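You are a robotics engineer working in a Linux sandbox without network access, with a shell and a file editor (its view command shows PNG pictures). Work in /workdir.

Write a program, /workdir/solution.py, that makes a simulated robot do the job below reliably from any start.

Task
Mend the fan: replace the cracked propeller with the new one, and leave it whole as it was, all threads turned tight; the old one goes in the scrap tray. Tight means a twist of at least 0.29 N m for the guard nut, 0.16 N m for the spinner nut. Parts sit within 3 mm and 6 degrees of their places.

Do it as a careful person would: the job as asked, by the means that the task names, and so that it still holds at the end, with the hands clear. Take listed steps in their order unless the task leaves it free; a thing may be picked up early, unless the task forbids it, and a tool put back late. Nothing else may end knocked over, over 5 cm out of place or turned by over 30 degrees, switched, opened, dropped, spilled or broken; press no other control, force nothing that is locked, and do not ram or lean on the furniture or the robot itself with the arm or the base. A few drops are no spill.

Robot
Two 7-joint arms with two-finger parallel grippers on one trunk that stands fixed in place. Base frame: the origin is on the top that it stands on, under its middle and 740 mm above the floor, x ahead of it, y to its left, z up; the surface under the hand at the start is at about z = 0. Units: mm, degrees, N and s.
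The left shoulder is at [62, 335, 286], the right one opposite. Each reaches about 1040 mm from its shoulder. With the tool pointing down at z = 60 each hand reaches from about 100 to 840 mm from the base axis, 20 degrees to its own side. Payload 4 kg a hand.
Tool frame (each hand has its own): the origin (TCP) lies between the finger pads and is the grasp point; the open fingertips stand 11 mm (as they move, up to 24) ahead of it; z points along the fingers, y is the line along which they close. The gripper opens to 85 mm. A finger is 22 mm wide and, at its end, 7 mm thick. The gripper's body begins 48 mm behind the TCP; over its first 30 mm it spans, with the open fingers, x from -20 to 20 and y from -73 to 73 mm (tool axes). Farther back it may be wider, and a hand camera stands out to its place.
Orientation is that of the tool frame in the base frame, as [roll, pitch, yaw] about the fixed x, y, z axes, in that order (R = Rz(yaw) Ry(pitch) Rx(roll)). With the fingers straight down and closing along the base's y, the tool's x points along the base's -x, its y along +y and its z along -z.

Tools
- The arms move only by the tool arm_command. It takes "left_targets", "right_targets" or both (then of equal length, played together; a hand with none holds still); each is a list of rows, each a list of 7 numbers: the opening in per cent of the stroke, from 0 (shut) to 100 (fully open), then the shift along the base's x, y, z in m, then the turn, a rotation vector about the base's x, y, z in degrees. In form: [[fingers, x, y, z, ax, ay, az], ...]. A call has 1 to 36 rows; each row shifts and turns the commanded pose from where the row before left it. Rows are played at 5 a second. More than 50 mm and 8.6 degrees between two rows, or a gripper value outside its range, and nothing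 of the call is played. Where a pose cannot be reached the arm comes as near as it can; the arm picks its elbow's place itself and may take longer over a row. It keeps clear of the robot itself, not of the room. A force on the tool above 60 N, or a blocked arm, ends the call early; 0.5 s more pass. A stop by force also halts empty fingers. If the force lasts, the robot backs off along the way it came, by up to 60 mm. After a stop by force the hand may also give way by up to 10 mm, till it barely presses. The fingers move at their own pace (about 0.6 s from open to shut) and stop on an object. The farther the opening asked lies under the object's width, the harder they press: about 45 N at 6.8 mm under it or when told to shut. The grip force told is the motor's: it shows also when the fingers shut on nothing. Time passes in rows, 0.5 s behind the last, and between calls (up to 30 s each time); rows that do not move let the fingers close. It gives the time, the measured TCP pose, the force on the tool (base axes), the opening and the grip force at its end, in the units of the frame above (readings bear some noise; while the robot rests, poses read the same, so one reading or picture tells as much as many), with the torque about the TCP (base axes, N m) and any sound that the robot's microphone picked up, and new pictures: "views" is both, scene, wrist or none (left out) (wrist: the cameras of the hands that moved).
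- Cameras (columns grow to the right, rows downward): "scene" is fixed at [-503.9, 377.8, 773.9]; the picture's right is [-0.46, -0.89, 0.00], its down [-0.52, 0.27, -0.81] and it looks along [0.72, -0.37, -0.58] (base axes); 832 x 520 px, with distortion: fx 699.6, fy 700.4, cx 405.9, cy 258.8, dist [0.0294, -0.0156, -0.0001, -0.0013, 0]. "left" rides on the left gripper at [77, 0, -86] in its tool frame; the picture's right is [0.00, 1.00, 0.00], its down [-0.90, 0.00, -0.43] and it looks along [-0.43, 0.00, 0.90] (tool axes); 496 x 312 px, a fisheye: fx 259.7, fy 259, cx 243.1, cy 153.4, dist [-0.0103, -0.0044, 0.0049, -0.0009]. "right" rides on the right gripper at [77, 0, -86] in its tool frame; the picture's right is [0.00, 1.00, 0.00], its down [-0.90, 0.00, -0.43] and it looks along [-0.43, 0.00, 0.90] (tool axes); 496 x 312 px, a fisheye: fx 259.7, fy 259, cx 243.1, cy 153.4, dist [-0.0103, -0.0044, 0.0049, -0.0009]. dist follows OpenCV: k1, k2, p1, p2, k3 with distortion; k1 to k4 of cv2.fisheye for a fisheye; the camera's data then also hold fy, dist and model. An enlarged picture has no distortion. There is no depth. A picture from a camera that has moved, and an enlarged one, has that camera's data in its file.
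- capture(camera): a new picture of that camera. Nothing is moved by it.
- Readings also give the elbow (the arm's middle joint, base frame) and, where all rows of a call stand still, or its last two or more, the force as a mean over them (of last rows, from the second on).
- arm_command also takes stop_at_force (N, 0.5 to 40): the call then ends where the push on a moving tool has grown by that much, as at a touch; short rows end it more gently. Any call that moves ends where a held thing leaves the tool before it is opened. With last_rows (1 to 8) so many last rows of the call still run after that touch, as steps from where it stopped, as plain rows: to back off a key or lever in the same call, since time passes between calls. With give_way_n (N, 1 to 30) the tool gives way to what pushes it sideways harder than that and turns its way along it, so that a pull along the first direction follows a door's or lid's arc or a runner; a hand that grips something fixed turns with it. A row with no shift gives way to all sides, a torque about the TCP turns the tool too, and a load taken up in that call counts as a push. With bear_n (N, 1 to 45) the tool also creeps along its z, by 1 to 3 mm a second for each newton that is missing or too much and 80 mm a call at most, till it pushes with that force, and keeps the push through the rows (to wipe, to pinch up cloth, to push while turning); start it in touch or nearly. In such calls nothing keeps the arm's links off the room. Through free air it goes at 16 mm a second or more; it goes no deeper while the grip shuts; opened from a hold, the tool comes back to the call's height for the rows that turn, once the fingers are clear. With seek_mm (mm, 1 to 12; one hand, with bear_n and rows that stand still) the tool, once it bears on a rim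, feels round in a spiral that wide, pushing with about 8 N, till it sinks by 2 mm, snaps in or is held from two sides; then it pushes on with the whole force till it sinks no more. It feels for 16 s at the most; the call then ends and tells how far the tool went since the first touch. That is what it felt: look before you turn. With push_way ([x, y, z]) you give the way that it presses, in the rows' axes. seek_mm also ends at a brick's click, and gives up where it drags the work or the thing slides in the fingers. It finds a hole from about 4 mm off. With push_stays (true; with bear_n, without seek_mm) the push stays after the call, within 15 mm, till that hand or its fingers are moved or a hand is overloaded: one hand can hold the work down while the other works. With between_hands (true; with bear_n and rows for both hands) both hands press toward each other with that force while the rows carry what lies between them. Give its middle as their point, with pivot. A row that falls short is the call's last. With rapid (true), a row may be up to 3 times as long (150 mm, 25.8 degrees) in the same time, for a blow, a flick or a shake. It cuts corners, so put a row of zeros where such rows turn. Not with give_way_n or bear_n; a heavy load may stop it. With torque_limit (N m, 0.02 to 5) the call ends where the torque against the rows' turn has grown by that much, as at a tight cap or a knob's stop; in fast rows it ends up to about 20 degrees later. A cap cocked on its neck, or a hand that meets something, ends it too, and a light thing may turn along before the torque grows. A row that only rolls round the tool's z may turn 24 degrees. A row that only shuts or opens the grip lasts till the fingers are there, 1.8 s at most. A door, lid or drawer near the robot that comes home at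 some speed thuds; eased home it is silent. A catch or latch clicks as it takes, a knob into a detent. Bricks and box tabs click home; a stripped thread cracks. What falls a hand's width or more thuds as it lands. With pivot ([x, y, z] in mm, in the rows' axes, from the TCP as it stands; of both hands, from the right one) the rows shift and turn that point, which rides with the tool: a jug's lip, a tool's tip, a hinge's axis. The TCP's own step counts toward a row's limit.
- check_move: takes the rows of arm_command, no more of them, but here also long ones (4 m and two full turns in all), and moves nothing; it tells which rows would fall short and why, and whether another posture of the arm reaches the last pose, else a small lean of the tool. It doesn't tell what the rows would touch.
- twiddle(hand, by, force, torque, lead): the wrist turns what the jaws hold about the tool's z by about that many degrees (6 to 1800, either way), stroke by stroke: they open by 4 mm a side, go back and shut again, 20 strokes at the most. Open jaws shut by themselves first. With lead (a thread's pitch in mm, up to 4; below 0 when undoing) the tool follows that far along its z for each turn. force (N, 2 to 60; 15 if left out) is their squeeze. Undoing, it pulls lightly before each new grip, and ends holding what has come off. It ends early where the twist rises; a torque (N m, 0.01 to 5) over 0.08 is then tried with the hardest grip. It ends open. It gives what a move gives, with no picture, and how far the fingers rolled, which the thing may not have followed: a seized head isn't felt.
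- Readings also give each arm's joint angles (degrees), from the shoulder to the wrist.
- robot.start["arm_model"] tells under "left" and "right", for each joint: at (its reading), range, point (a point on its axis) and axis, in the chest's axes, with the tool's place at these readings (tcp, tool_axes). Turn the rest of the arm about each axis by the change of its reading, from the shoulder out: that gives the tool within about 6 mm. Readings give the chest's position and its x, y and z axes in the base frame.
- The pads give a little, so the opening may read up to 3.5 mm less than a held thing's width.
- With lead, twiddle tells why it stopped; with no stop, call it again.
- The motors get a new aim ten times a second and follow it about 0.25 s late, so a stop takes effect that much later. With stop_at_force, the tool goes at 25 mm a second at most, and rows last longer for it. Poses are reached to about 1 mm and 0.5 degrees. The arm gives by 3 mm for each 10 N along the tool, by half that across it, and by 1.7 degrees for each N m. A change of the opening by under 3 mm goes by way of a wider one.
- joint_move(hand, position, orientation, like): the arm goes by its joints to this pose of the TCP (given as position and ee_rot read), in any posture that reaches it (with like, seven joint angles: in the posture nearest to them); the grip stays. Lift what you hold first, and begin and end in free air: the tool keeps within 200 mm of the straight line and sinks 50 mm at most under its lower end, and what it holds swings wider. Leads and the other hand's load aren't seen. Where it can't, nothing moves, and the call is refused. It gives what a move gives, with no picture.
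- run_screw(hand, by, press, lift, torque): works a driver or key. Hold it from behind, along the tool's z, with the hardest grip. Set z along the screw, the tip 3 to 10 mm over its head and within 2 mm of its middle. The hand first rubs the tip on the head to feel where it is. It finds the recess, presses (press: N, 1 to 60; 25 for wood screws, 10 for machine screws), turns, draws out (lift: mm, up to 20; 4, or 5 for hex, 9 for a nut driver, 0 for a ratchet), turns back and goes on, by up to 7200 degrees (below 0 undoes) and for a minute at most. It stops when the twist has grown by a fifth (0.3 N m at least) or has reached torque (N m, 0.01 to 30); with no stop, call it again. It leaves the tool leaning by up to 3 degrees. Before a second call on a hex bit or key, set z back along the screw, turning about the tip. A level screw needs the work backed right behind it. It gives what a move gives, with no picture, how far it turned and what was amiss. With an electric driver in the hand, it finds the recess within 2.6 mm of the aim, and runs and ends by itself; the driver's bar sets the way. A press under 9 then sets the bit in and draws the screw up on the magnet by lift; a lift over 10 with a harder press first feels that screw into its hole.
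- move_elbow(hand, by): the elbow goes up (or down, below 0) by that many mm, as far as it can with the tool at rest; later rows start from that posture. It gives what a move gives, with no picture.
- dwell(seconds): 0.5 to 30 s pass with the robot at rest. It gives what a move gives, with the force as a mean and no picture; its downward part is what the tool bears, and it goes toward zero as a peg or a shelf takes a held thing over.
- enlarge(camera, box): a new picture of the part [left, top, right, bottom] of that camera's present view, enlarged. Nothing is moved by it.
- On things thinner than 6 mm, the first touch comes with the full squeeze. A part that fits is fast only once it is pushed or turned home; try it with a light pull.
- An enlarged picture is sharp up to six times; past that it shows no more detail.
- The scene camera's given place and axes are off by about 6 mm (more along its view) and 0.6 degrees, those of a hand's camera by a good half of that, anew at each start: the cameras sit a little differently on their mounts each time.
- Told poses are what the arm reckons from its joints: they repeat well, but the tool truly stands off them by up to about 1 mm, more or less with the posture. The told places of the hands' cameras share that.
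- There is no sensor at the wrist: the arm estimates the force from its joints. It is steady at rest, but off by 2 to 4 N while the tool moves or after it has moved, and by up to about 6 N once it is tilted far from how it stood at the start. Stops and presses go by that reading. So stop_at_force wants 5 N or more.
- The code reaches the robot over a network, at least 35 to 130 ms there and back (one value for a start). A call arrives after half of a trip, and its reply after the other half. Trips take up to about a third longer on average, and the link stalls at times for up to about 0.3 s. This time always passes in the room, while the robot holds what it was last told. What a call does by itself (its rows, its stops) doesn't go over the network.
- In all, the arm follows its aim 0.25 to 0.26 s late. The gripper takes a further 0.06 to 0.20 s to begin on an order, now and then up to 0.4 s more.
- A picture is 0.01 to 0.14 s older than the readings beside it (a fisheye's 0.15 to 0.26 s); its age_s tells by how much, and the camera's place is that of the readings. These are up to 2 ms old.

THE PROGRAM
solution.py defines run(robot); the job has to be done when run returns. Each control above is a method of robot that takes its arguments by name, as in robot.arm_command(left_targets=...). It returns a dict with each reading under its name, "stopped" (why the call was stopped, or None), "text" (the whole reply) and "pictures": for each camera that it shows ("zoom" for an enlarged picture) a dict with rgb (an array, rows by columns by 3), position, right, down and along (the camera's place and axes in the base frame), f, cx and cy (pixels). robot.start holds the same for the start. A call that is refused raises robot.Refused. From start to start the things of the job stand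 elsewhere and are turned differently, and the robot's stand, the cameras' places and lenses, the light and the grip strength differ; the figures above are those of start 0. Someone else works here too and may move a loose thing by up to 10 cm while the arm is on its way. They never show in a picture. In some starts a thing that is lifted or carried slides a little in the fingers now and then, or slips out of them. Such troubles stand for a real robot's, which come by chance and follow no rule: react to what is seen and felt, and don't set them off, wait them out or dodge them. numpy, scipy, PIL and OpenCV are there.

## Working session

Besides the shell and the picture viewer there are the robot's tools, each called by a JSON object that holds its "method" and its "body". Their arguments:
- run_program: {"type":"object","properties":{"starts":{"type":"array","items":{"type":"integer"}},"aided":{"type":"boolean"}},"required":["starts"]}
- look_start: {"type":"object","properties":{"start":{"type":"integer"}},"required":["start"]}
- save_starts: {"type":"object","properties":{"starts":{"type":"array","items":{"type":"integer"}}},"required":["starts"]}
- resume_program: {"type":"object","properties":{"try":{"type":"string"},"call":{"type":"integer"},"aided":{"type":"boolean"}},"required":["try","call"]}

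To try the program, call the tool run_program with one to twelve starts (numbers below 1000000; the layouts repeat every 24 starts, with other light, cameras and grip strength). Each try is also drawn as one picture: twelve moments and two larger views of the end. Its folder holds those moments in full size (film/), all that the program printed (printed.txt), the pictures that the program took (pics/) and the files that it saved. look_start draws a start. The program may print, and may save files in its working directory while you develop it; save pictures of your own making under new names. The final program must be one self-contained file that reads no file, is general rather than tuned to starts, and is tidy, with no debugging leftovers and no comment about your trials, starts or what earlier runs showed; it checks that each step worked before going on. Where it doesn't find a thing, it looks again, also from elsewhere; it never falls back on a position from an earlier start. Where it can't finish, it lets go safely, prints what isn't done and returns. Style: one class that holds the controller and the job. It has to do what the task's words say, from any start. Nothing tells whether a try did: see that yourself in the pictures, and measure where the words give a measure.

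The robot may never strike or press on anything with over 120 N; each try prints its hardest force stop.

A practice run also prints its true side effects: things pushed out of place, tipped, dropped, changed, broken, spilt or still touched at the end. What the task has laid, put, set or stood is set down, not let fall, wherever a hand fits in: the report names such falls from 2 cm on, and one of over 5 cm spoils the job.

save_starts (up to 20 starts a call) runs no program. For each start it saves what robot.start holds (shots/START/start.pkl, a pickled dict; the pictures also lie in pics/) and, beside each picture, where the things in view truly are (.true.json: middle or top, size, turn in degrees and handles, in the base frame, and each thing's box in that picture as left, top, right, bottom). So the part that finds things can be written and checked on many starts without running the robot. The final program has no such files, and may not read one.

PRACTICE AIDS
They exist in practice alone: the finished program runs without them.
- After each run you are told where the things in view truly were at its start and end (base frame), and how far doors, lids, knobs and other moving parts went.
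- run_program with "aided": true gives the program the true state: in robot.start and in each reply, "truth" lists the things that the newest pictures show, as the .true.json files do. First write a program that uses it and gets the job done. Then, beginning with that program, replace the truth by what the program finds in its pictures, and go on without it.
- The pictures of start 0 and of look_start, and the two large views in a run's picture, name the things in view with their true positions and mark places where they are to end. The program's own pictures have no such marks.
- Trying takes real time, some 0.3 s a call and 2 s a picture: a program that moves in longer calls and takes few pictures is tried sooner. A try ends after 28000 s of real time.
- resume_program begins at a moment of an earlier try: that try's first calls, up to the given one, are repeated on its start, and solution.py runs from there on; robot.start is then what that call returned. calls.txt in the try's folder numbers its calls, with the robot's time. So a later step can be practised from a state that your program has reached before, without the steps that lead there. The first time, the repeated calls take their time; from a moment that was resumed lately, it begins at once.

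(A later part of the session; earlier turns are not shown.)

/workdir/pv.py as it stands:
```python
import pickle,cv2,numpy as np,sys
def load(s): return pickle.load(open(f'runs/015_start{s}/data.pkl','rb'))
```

View /workdir/v/a.png

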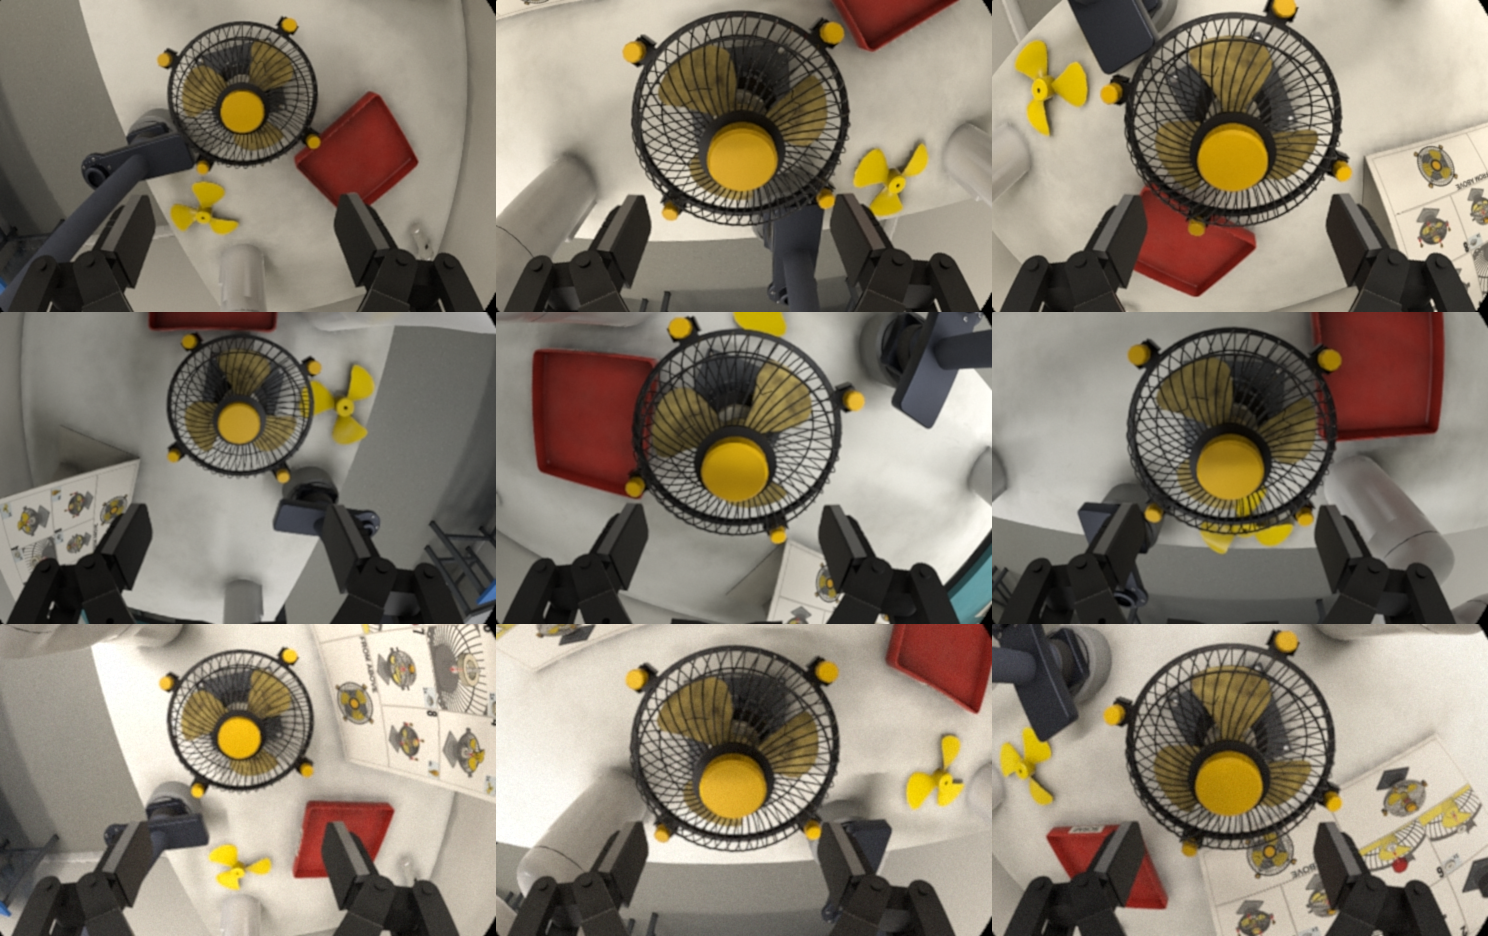

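View /workdir/v/b.png

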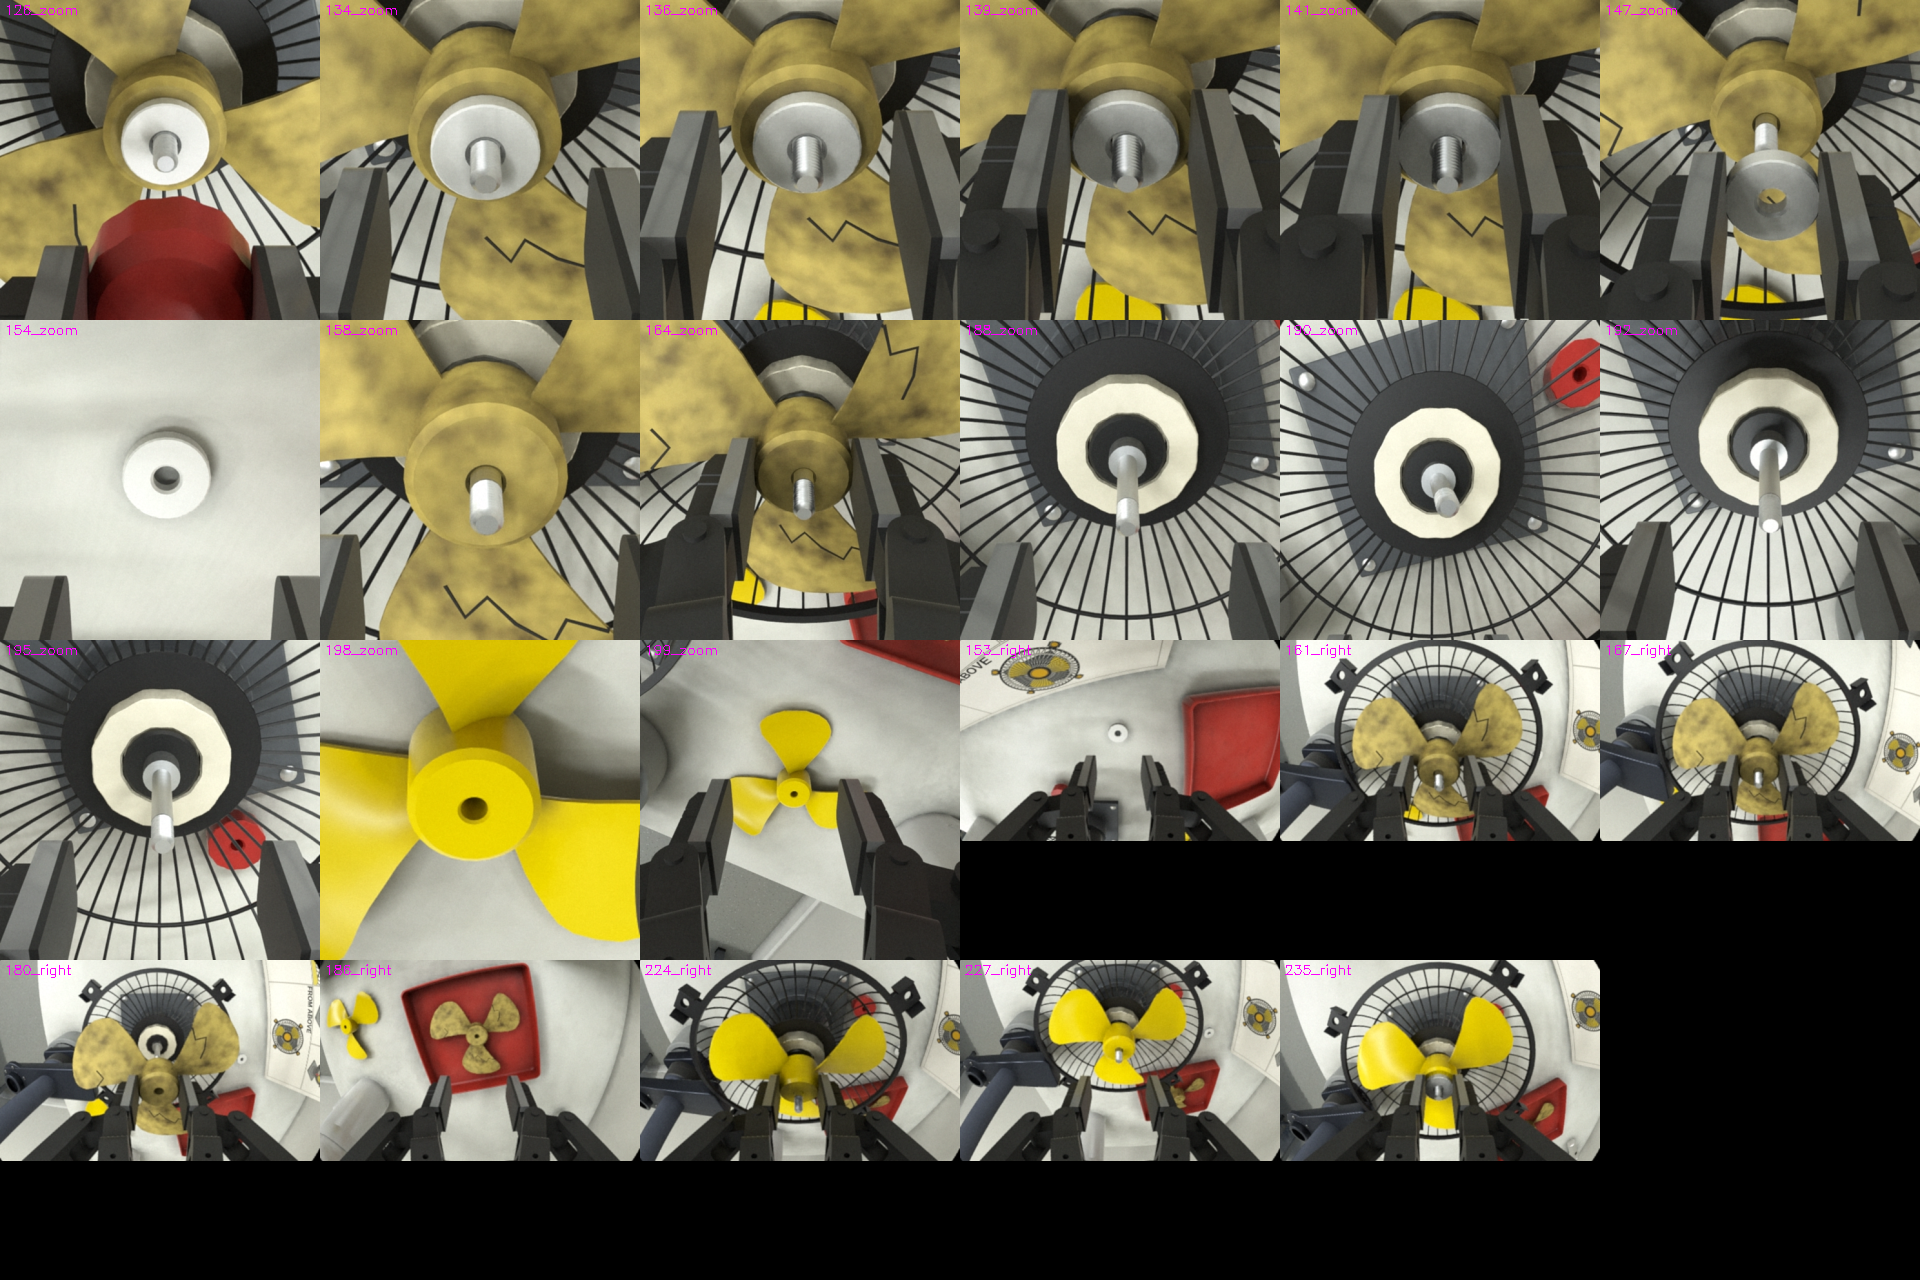

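```bash
cd /workdir; cat > p1_vision.py <<'EOF'
"""Mends the cabin fan: swaps its cracked propeller for the new one and rebuilds it."""
import cv2
import numpy as np
from scipy.optimize import least_squares
from scipy.spatial.transform import Rotation as Rot

# Lengths are in mm and angles in degrees. A profile lists (radius, height) of a round part.
KNOB = ((21, 159), (21, 167.5), (19.5, 169))
PIN_HEAD = ((7.2, 112), (7.9, 113), (7.9, 123), (6.9, 124))
NUT = ((14.8, 0), (14.8, 14), (12, 17), (6, 18.5))
PIN_CIRCLE = 101.8


def wrap(angle, period=360):
    return (angle + period / 2) % period - period / 2


def heading(v):
    return float(np.degrees(np.arctan2(v[1], v[0])))


def unit(angle):
    return np.array([np.cos(np.radians(angle)), np.sin(np.radians(angle))])


def norm(v):
    return float(np.linalg.norm(v))


def at(xy, z):
    return np.array([xy[0], xy[1], z], float)


def down(yaw, tilt=0.0):
    """Fingers down with the camera side towards yaw; tilt swings the fingers to that side."""
    return Rot.from_euler('ZXY', [yaw, 180, tilt], degrees=True)


def project(pic, points):
    """Pixels of base-frame points in a picture; points out of its field land far outside."""
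    q = np.asarray(points, float) - pic['position']
    x, y, z = q @ pic['right'], q @ pic['down'], q @ pic['along']
    r = np.hypot(x, y) + 1e-9
    angle = np.arctan2(r, z)
    k = pic.get('dist')
    if pic.get('model') == 'fisheye':
        gain = angle * (1 + sum(c * angle ** (2 * i + 2) for i, c in enumerate(k))) / r
    else:
        gain = 1 / np.maximum(z, 1e-6)
        if k is not None and len(k):
            gain = gain * (1 + k[0] * (r * gain) ** 2 + k[1] * (r * gain) ** 4)
    uv = np.stack([pic['f'] * gain * x + pic['cx'], pic.get('fy', pic['f']) * gain * y + pic['cy']], -1)
    return np.where((angle < (1.1 if pic.get('model') == 'fisheye' else 0.8))[..., None], uv, -1e4)


def plan_view(pic, centre, half, z, step):
    """The picture laid on the level z: its colours, which cells it shows, and the cells' x and y."""
    offsets = np.arange(-half, half + step / 2, step)
    xy = np.stack(np.meshgrid(centre[0] + offsets, centre[1] + offsets), -1)
    uv = project(pic, np.dstack([xy, np.full(xy.shape[:2], z)])).astype(np.float32)
    rows, columns = pic['rgb'].shape[:2]
    seen = (uv[..., 0] > 1) & (uv[..., 0] < columns - 2) & (uv[..., 1] > 1) & (uv[..., 1] < rows - 2)
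    rgb = cv2.remap(np.ascontiguousarray(pic['rgb']), uv[..., 0], uv[..., 1], cv2.INTER_LINEAR)
    return rgb.astype(np.float32) * seen[..., None], seen, xy


def coloured(rgb, colour):
    """Mask of the cells of a colour: orange (knob, pins), lemon (new propeller), ochre or red."""
    r, g, b = rgb[..., 0], rgb[..., 1], rgb[..., 2]
    if colour == 'red':
        return (r - np.maximum(g, b) > 0.36 * r + 6) & (g - b < 0.3 * (r - b))
    hue = 60 * (g - b) / np.maximum(r - b, 1)
    low, high, purity = {'orange': (30, 49, 0.6), 'lemon': (47, 68, 0.55), 'ochre': (34, 60, 0.36)}[colour]
    return (hue > low) & (hue < high) & (r - b > purity * r + 6)


def blobs(mask, xy, least):
    """The patches of a mask that cover at least so many mm2, as arrays of their cells' x and y."""
    step = xy[0, 1, 0] - xy[0, 0, 0]
    count, labels, stats, _ = cv2.connectedComponentsWithStats(mask.astype(np.uint8))
    return [xy[labels == i] for i in range(1, count) if stats[i, cv2.CC_STAT_AREA] * step ** 2 >= least]


def opened(mask, cells):
    kernel = cv2.getStructuringElement(cv2.MORPH_ELLIPSE, (cells, cells))
    return cv2.morphologyEx(mask.astype(np.uint8), cv2.MORPH_OPEN, kernel) > 0


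def hull(points):
    """Middle and area of the convex outline of 2-D points."""
    mean = points.mean(0)
    m = cv2.moments(cv2.convexHull((points - mean).astype(np.float32)))
    area = max(m['m00'], 1e-6)
    return mean + [m['m10'] / area, m['m01'] / area], area


def outline(eye, xy, profile, z):
    """Middle and area of an upright round part as it shows from eye on the level z."""
    ring = unit(np.arange(0, 360, 10)).T
    points = np.vstack([np.column_stack([xy + r * ring, np.full(len(ring), h)]) for r, h in profile])
    return hull(eye[:2] + (points[:, :2] - eye[:2]) * (eye[2] - z) / (eye[2] - points[:, 2:]))


def find_round(pic, near, reach, profile, colour, slack=0.25):
    """Axis of the round part of this profile and colour that stands nearest to near, or None."""
    radius, top = max(r for r, _ in profile), profile[-1][1]
    step = max(radius / 40, reach / 300)
    rgb, _, xy = plan_view(pic, near, reach + 2.2 * radius, top, step)
    mask = opened(coloured(cv2.GaussianBlur(rgb, (0, 0), 1), colour), 1 + 2 * int(0.3 * radius / step))
    found = []
    for patch in blobs(mask, xy, 1.5 * radius ** 2):
        middle, area = hull(patch)
        axis = middle
        for _ in range(2):
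            expected, size = outline(pic['position'], axis, profile, top)
            axis = axis + middle - expected
        filled = len(patch) * step ** 2 / area
        if abs(area / size - 1) < slack and filled > 0.8 and norm(axis - near) < reach:
            found.append(axis)
    return min(found, key=lambda axis: norm(axis - near), default=None)


def find_pins(pic, axis, lift=0.0):
    """The pin heads that stand round a guard's axis."""
    profile = [(r, h + lift) for r, h in PIN_HEAD]
    rgb, _, xy = plan_view(pic, axis, PIN_CIRCLE + 30, profile[-1][1], 1.0)
    band = abs(np.linalg.norm(xy - axis, axis=2) - PIN_CIRCLE) < 24
    heads = []
    for patch in blobs(opened(coloured(rgb, 'orange') & band, 7), xy, 90):
        head = find_round(pic, patch.mean(0), 12, profile, 'orange', slack=0.4)
        if head is not None and abs(norm(head - axis) - PIN_CIRCLE) < 13:
            heads.append(head)
    return heads


def quarter_turn(angles):
    """Mean of angles that repeat every 90 degrees."""
    return heading(sum(unit(4 * a) for a in angles)) / 4


def find_fan(pic):
    """Sightings of a guard's knob with pins round it: (number of pins, axis)."""
    rgb, _, xy = plan_view(pic, (200, 0), 750, 165, 2.5)
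    sightings = []
    for patch in blobs(opened(coloured(rgb, 'orange'), 9), xy, 800):
        axis = find_round(pic, patch.mean(0), 20, KNOB, 'orange', slack=0.35)
        if axis is not None:
            sightings.append((len(find_pins(pic, axis)), axis))
    return sightings
EOF
cat > t1.py <<'EOF'
from pv import *
exec(open('p1_vision.py').read())
import time
np.set_printoptions(precision=2,suppress=True,linewidth=200)
for s in (27,28,30,33,34,37,40,43,45,46):
    d=load(s);F=np.array(d['truth']['domed wire guard']['centre'][:2]);t=time.time()
    print(s,end=' ')
    for k,p in [('sS',d['start']['scene'])]+[(k,d[k]) for k in d if k not in('start','truth')]:
        print(k[0]+k[-2:],[(n,(a-F).round().astype(int).tolist()) for n,a in find_fan(p)],end=' ')
    print(round(time.time()-t,1))
EOF
python3 t1.py | sed 's/\[(/(/g; s/)\]/)/g; s/, /,/g'
```

```text
27 ssS (4,[-2,-8]) lnt (1,[7,-5]) rnt (0,[-1,5]) lck [] rck (1,[3,7]) sne (4,[-3,-7]) ll0 (4,[1,-4]) ll1 (4,[-5,0]) ll2 (3,[6,-2]) rl0 (4,[0,5]) rl1 (4,[2,0]) rl2 (4,[-4,2]) 2.4
28 ssS (2,[-4,-13]) lnt (1,[-13,-4]) rnt (1,[2,0]) lck [] rck (0,[3,0]) sne (2,[-3,-13]) ll0 (4,[-4,4]) ll1 (4,[4,5]) ll2 (4,[-6,-2]) rl0 (4,[1,0]) rl1 (3,[1,-1]) rl2 (4,[0,1]) 2.3
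30 ssS (4,[4,-2]) lnt (2,[1,9]) rnt [] lck (2,[-3,8]) rck (2,[0,6]) sne (4,[4,-2]) ll0 (4,[-2,1]) ll1 (4,[0,3]) ll2 (4,[1,-1]) rl0 (4,[-4,2]) rl1 (4,[0,2]) rl2 (4,[-3,-3]) 2.5
33 ssS (3,[-6,3]) lnt (1,[1,10]) rnt (1,[0,5]) lck (2,[-7,6]) rck (1,[-1,3]) sne (3,[-6,3]) ll0 (4,[2,0]) ll1 (4,[-2,-3]) ll2 (4,[-1,2]) rl0 (4,[3,0]) rl1 (4,[1,-2]) rl2 (3,[1,1]) 2.6
34 ssS (3,[-8,9]) lnt [] rnt (1,[7,-5]) lck (3,[0,1]) rck (1,[4,-4]) sne (3,[-8,9]) ll0 (4,[-2,-2]) ll1 (3,[0,-1]) ll2 (4,[2,-1]) rl0 (4,[0,4]) rl1 (4,[4,0]) rl2 (4,[-5,3]) 1.8
37 ssS (2,[-8,9]) lnt (1,[4,6]) rnt [] lck (0,[6,8]) rck (4,[-1,3]) sne (2,[-9,6]) ll0 (4,[4,-4]) ll1 (4,[-3,-5]) ll2 (4,[3,2]) rl0 (4,[-1,0]) rl1 (4,[1,0]) rl2 (4,[0,0]) 2.4
40 ssS (4,[4,4]) lnt [] rnt (1,[11,-5]) lck (4,[8,4]) rck (1,[6,-1]) sne (4,[4,4]) ll0 (4,[3,-3]) ll1 (3,[-2,-3]) ll2 (4,[5,3]) rl0 (4,[-2,7]) rl1 (4,[4,2]) rl2 (4,[-7,0]) 1.9
43 ssS (4,[3,16]) lnt (2,[9,13]) rnt [] lck (2,[7,15]) rck (1,[4,2]) sne (4,[3,16]) ll0 (4,[4,-2]) ll1 (4,[-3,-2]) ll2 (4,[6,2]) rl0 (4,[-2,3]) rl1 (4,[3,2]) rl2 (4,[-3,-2]) 2.2
45 ssS (1,[-15,-5]) lnt (2,[-1,0]) rnt (2,[14,5]) lck (2,[-1,0]) rck [] sne (2,[-15,-4]) ll0 (3,[-3,-3]) ll1 (3,[-5,2]) ll2 (4,[2,-2]) rl0 (4,[0,4]) rl1 (4,[5,-1]) rl2 (2,[-3,1]) 1.9
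46 ssS (3,[3,-9]) lnt [] rnt (1,[2,0]) lck (3,[5,3]) rck (1,[1,-1]) sne (3,[3,-9]) ll0 (4,[3,-1]) ll1 (4,[-1,-1]) ll2 (4,[3,3]) rl0 (4,[-4,-1]) rl1 (4,[-1,3]) rl2 (3,[-3,-4]) 2.4
```

```bash
cd /workdir; cat >> p1_vision.py <<'EOF'


def corrected(pic, fault):
    """The picture with its camera shifted and turned by fault, given in the camera's own axes."""
    axes = np.column_stack([pic['right'], pic['down'], pic['along']])
    turned = axes @ Rot.from_rotvec(fault[3:], degrees=True).as_matrix()
    return {**pic, 'position': pic['position'] + axes @ fault[:3],
            'right': turned[:, 0], 'down': turned[:, 1], 'along': turned[:, 2]}


def calibrate(pics, near):
    """Fits a hand camera's fault and the fan's axis and pin angle to several views of the fan."""
    marks = []
    for pic in pics:
        knob = find_round(pic, near, 30, KNOB, 'orange')
        if knob is None:
            return None
        marks.append((pic, at(knob, 164), None))
        marks += [(pic, at(head, 118), heading(head - knob)) for head in find_pins(pic, knob)]
    angles = [angle for _, _, angle in marks if angle is not None]
    if len(angles) < 2 * len(pics):
        return None

    def misses(x):
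        out = [x[:3] / 12, x[3:6] / 1.2]
        for pic, point, angle in marks:
            true = corrected(pic, x[:6])
            ray = sum(true[a] * ((point - pic['position']) @ pic[a]) for a in ('right', 'down', 'along'))
            hit = (true['position'] + ray * (point[2] - true['position'][2]) / ray[2])[:2]
            if angle is None:
                out.append(2 * (hit - x[6:8]))
            else:
                out.append(hit - x[6:8] - PIN_CIRCLE * unit(angle - wrap(angle - x[8], 90)))
        return np.concatenate(out)

    fit = least_squares(misses, [0] * 6 + [*near, quarter_turn(angles)], loss='soft_l1', f_scale=0.5)
    if np.median(abs(fit.fun)) > 0.8:
        return None
    return fit.x[:6], fit.x[6:8], fit.x[8]
EOF
cat > t2.py <<'EOF'
from pv import *
exec(open('p1_vision.py').read())
np.set_printoptions(precision=2,suppress=True,linewidth=200)
for s in (27,28,30,33,34,37,40,43,45,46):
    d=load(s);F=np.array(d['truth']['domed wire guard']['centre'][:2])
    for h in('left','right'):
        P=[d[f'{h}_cal{i}'] for i in range(3)]
        f,ax,ang=calibrate(P,F+3)
        res=[];rad=[];ar=[]
        for p in P:
            q=corrected(p,f);k=find_round(q,F,20,KNOB,'orange');res.append(k-ax)
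            pins=find_pins(q,k);rad.append(np.mean([norm(x-ax) for x in pins]))
            ar+=[norm(x-ax-PIN_CIRCLE*unit(heading(x-ax)-wrap(heading(x-ax)-ang,90))) for x in pins]
        print(s,h[0],f,'axis',ax-F,round(wrap(ang-45,90),2),'knobres',np.round(np.abs(res).max(),2),'rad',np.round(rad,1),'pinres',np.round([np.mean(ar),np.max(ar)],2))
EOF
python3 t2.py
```

```text
27 l [-2.67  4.77  1.07  0.16  0.    0.07] axis [0.83 0.53] -0.44 knobres 0.63 rad [101.7 101.8 101.8] pinres [0.73 1.37]
27 r [-0.64  2.12  7.61 -0.3   0.17  0.06] axis [-1.19  0.5 ] 0.33 knobres 0.32 rad [101.3 102.3 101.7] pinres [0.95 2.26]
28 l [-0.82 -4.82  1.45  0.09 -0.19 -0.09] axis [-0.67  0.23] -0.54 knobres 0.57 rad [101.6 102.5 101.9] pinres [1.   3.13]
28 r [-1.58  1.86 -1.68  0.36  0.27  0.13] axis [0.33 0.27] -0.16 knobres 0.3 rad [101.4 101.9 102.4] pinres [0.85 2.87]
30 l [-1.79 -0.74 -4.85 -0.2  -0.21 -0.12] axis [0.66 1.25] -0.06 knobres 0.72 rad [101.4 102.1 102.3] pinres [0.99 2.6 ]
30 r [1.84 0.08 2.99 0.07 0.46 0.22] axis [-0.35 -0.5 ] -0.13 knobres 0.5 rad [101.2 102.7 101.6] pinres [1.22 3.78]
33 l [ 1.41  0.76 -3.57  0.11  0.26  0.18] axis [-1.6  -0.63] -0.3 knobres 1.03 rad [101.4 102.  102.4] pinres [1.1  3.86]
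33 r [-1.8  -0.01  4.9  -0.03  0.13  0.09] axis [ 0.95 -0.27] -0.27 knobres 0.47 rad [101.3 102.5 101.4] pinres [0.92 2.08]
34 l [ 2.34  0.18 -5.92 -0.05 -0.88 -0.3 ] axis [ 0.58 -0.66] -0.12 knobres 0.61 rad [101.3 101.4 102.4] pinres [1.01 2.45]
34 r [-1.06  4.58 -1.25  0.19  0.17  0.09] axis [-0.62  0.83] -0.14 knobres 0.33 rad [101.  102.  102.2] pinres [0.79 2.24]
37 l [ 2.32  2.47 -0.27 -0.21  0.11 -0.01] axis [-0.02 -0.77] 0.03 knobres 0.75 rad [101.5 102.2 102.2] pinres [0.67 2.46]
37 r [-0.87 -0.56 -4.3  -0.09  0.47  0.17] axis [0.35 0.12] -0.06 knobres 0.36 rad [101.4 102.5 102.5] pinres [1.14 4.06]
40 l [ 2.07  3.22 -3.67 -0.34 -0.33 -0.14] axis [0.75 0.68] 0.08 knobres 0.47 rad [101.5 102.  102.7] pinres [1.16 3.24]
40 r [ 1.93  3.58  4.96 -0.32  0.02  0.01] axis [-0.87  0.18] 0.21 knobres 0.37 rad [101.1 101.8 102.3] pinres [0.97 2.54]
43 l [ 0.75  4.53 -4.72  0.15  0.1   0.05] axis [1.53 0.65] 0.14 knobres 0.29 rad [101.7 102.3 101.7] pinres [0.75 2.  ]
43 r [ 2.16  0.19 -3.   -0.38  0.26  0.1 ] axis [ 0.02 -0.12] -0.15 knobres 0.27 rad [101.5 102.3 101.9] pinres [1.12 3.6 ]
45 l [-3.14  1.97  1.81 -0.04  0.13  0.12] axis [-1.22  0.37] -0.22 knobres 0.17 rad [101.  101.8 102.4] pinres [0.67 2.11]
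45 r [ 0.19  2.41 -4.98 -0.38  0.38  0.18] axis [ 0.51 -0.52] -0.3 knobres 0.56 rad [101.4 102.7 100.4] pinres [1.1  2.95]
46 l [ 1.55  2.73 -2.07 -0.05 -0.2  -0.03] axis [0.57 1.27] -0.2 knobres 0.34 rad [101.3 101.8 102.4] pinres [1.14 3.7 ]
46 r [ 3.97  0.42 -0.87  0.14 -0.09 -0.09] axis [-1.21 -0.4 ] -0.18 knobres 0.59 rad [101.1 102.3 101.7] pinres [0.72 1.84]
```

```bash
cd /workdir; python3 - <<'E'
s=open('p1_vision.py').read()
a=s.index('def hull(');b=s.index('def quarter_turn')
s=s[:a]+'''def fit_circle(points):
    """Middle, radius and median miss of the circle through 2-D points, ignoring stray ones."""
    mean, keep = points.mean(0), np.ones(len(points), bool)
    p = points - mean
    for _ in range(4):
        a, b, c = np.linalg.lstsq(np.column_stack([2 * p[keep], np.ones(keep.sum())]),
                                  (p[keep] ** 2).sum(1), rcond=None)[0]
        radius = np.sqrt(max(c + a * a + b * b, 0))
        miss = abs(np.linalg.norm(p - (a, b), axis=1) - radius)
        keep = miss <= 3 * np.median(miss)
    return mean + (a, b), radius, np.median(miss)


def find_round(pic, near, reach, radius, z, colour):
    """Axis of the upright round part with its top edge on the level z that is nearest to near, or None.

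    Only the half of the outline away from the camera is used: the rest is the part's side.
    """
    step = max(radius / 40, reach / 300)
    rgb, seen, xy = plan_view(pic, near, reach + 2.2 * radius, z, step)
    rgb = cv2.GaussianBlur(rgb, (0, 0), 1)
    chroma = rgb[..., 0] - rgb[..., 2]
    cells = 1 + 2 * int(0.3 * radius / step)
    count, labels = cv2.connectedComponents(opened(coloured(rgb, colour), cells).astype(np.uint8))
    found = []
    for i in range(1, count):
        core = labels == i
        if not 1.2 < core.sum() * (step / radius) ** 2 < 8:
            continue
        around = cv2.dilate(core.astype(np.uint8), np.ones((cells // 2 + 1,) * 2)) > 0
        shape = opened(around & (chroma > 0.5 * np.percentile(chroma[core], 60)), cells)
        contours = cv2.findContours(shape.astype(np.uint8), cv2.RETR_EXTERNAL, cv2.CHAIN_APPROX_NONE)[0]
        if not contours:
            continue
        edge = max(contours, key=len)[:, 0]
        points = xy[edge[:, 1], edge[:, 0]]
        away = unit(heading(points.mean(0) - pic['position'][:2]))
        points = points[points @ away > (points @ away).max() - 1.15 * radius]
        if len(points) < 12:
            continue
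        axis, size, miss = fit_circle(points)
        whole = seen[around].all()
        if whole and abs(size / radius - 1) < 0.22 and miss < 0.04 * radius and norm(axis - near) < reach:
            found.append(axis)
    return min(found, key=lambda axis: norm(axis - near), default=None)


def find_pins(pic, axis):
    """The pin heads that stand round the fan's axis."""
    rgb, _, xy = plan_view(pic, axis, PIN_CIRCLE + 30, PIN_TOP, 1.0)
    band = abs(np.linalg.norm(xy - axis, axis=2) - PIN_CIRCLE) < 24
    heads = [find_round(pic, patch.mean(0), 12, PIN_RADIUS, PIN_TOP, 'orange')
             for patch in blobs(opened(coloured(rgb, 'orange') & band, 7), xy, 70)]
    return [head for head in heads if head is not None and abs(norm(head - axis) - PIN_CIRCLE) < 13]


'''+s[b:]
a=s.index('KNOB = ');b=s.index('PIN_CIRCLE =')
s=s[:a]+'KNOB_RADIUS, KNOB_TOP = 21.0, 167.5\nPIN_RADIUS, PIN_TOP = 7.9, 123.0\n'+s[b:]
s=s.replace("20, KNOB, 'orange', slack=0.35)","25, KNOB_RADIUS, KNOB_TOP, 'orange')").replace("30, KNOB, 'orange')","30, KNOB_RADIUS, KNOB_TOP, 'orange')").replace('at(knob, 164)','at(knob, KNOB_TOP)').replace('at(head, 118)','at(head, PIN_TOP)')
open('p1_vision.py','w').write(s)
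E
sed -i "s/20,KNOB,'orange'/20,KNOB_RADIUS,KNOB_TOP,'orange'/; s/'pinres',/'n',len(ar),'pinres',/" t2.py; python3 t2.py; python3 t1.py | sed 's/\[(/(/g; s/)\]/)/g; s/, /,/g' | cut -c1-130
```

```text
27 l [-3.05  3.51  2.3  -0.13  0.16  0.15] axis [0.49 0.55] -0.37 knobres 0.24 rad [101.7 102.  102. ] n 10 pinres [0.54 1.81]
27 r [-0.13  0.81  9.   -0.58  0.04 -0.01] axis [-1.47  0.66] 0.34 knobres 0.63 rad [101.8 101.7 101.9] n 10 pinres [0.34 0.82]
28 l [-0.91 -6.16  2.4  -0.17 -0.13 -0.07] axis [-0.85  0.37] -0.46 knobres 0.31 rad [101.6 102.1 101.7] n 11 pinres [0.45 0.87]
28 r [-0.75  0.54 -0.47  0.12  0.07  0.04] axis [0.15 0.49] -0.18 knobres 0.36 rad [101.8 101.5 102. ] n 12 pinres [0.53 1.42]
30 l [-1.8  -2.47 -3.61 -0.5  -0.17 -0.12] axis [0.41 1.19] -0.07 knobres 0.43 rad [101.5 101.7 102. ] n 12 pinres [0.61 1.03]
30 r [ 2.19 -1.31  4.62 -0.22  0.36  0.15] axis [-0.72 -0.29] -0.11 knobres 0.22 rad [101.7 101.7 102. ] n 11 pinres [0.46 0.86]
33 l [ 1.   -1.04 -2.97 -0.26  0.44  0.19] axis [-1.78 -0.39] -0.29 knobres 0.48 rad [101.4 102.  101.6] n 10 pinres [0.64 1.56]
33 r [-1.53 -1.07  6.62 -0.22  0.06  0.08] axis [ 0.78 -0.04] -0.27 knobres 0.45 rad [101.7 101.6 102.2] n 10 pinres [0.46 1.28]
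34 l [ 2.24 -0.01 -4.2  -0.03 -0.84 -0.33] axis [ 0.47 -0.53] -0.17 knobres 0.51 rad [101.4 101.8 101.9] n 11 pinres [0.74 1.26]
34 r [-0.48  3.16  0.36 -0.07  0.02 -0.01] axis [-0.84  0.92] -0.05 knobres 0.1 rad [101.6 101.6 102.1] n 12 pinres [0.44 1.06]
27 ssS (4,[-1,-7]) lnt [] rnt (1,[-2,7]) lck [] rck (1,[1,10]) sne (4,[0,-5]) ll0 (4,[0,-4]) ll1 (3,[-5,1]) ll2 (3,[5,-1]) rl0 (3,
28 ssS (4,[-2,-12]) lnt (3,[-13,-5]) rnt (0,[1,2]) lck [] rck [] sne (3,[-3,-12]) ll0 (4,[-4,5]) ll1 (4,[4,5]) ll2 (3,[-7,-2]) rl0
30 ssS (4,[4,-2]) lnt (1,[-1,2]) rnt [] lck (0,[-6,1]) rck (4,[-2,7]) sne (4,[4,-2]) ll0 (4,[-2,1]) ll1 (4,[0,4]) ll2 (4,[0,-1]) r
33 ssS (4,[-5,4]) lnt (0,[0,8]) rnt (1,[-1,6]) lck (1,[-8,2]) rck (0,[-1,4]) sne (4,[-5,5]) ll0 (3,[2,1]) ll1 (4,[-1,-2]) ll2 (3,[
34 ssS (4,[-6,11]) lnt [] rnt (1,[5,-1]) lck (3,[-2,0]) rck (0,[3,0]) sne (4,[-6,11]) ll0 (4,[-2,-1]) ll1 (3,[0,0]) ll2 (4,[1,0]) 
37 ssS [] lnt (0,[2,0]) rnt [] lck (0,[4,2]) rck (2,[-2,3]) sne [] ll0 (4,[4,-3]) ll1 (4,[-2,-4]) ll2 [] rl0 (4,[-1,1]) rl1 (4,[0,
40 ssS (4,[4,4]) lnt [] rnt (1,[9,0]) lck (4,[7,3]) rck (0,[4,4]) sne (4,[4,4]) ll0 (4,[3,-3]) ll1 (3,[-2,-3]) ll2 (4,[4,3]) rl0 (
43 ssS (4,[4,14]) lnt (0,[7,7]) rnt [] lck (1,[5,9]) rck (1,[1,3]) sne (4,[4,14]) ll0 (4,[3,-2]) ll1 (3,[-2,-2]) ll2 (4,[5,2]) rl0
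45 ssS (1,[-17,7]) lnt (1,[-3,-6]) rnt [] lck (1,[-3,-6]) rck (4,[5,2]) sne (1,[-17,7]) ll0 (3,[-2,-3]) ll1 (3,[-5,1]) ll2 (4,[1,-
46 ssS (4,[5,-10]) lnt [] rnt (0,[1,3]) lck (3,[2,2]) rck (0,[-1,3]) sne (0,[-97,-234]),(5,[5,-10]) ll0 (4,[2,-1]) ll1 (3,[-1,-1])Traceback (most recent call last):
  File "/workdir/t2.py", line 8, in <module>
    f,ax,ang=calibrate(P,F+3)
    ^^^^^^^^
TypeError: cannot unpack non-iterable NoneType object
```

```bash
cd /workdir; cat > t3.py <<'EOF'
from pv import *
exec(open('p1_vision.py').read())
ims=[]
for s,k in ((37,'left_cal2'),(37,'left_cal1'),(27,'right_cal1'),(46,'left_cal1')):
    d=load(s);F=np.array(d['truth']['domed wire guard']['centre'][:2])
    rgb,seen,xy=plan_view(d[k],F,40,KNOB_TOP,.25)
    ch=rgb[...,0]-rgb[...,2];hue=60*(rgb[...,1]-rgb[...,2])/np.maximum(ch,1)
    ims.append(np.vstack([rgb[...,::-1],np.dstack([ch]*3),np.dstack([coloured(rgb,'orange')*255.]*3)]))
    print(s,k,np.percentile(hue[120:200,120:200],[5,50,95]),np.percentile((ch/rgb[...,0])[120:200,120:200],[5,50,95]))
cv2.imwrite('v/a.png',np.clip(np.hstack(ims),0,255).astype(np.uint8))
EOF
python3 t3.py
```

```text
37 left_cal2 [44.21052551 44.80519485 45.28302002] [0.80748665 0.83333331 0.87179488]
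37 left_cal1 [44.38356018 44.89796066 45.94285583] [0.91772151 0.92571431 0.93548387]
27 right_cal1 [42.5        42.95858002 43.47305298] [0.79812205 0.82125604 0.85000002]
46 left_cal1 [41.25       41.86813354 42.39130402] [0.91133004 0.92537314 0.93814433]
```

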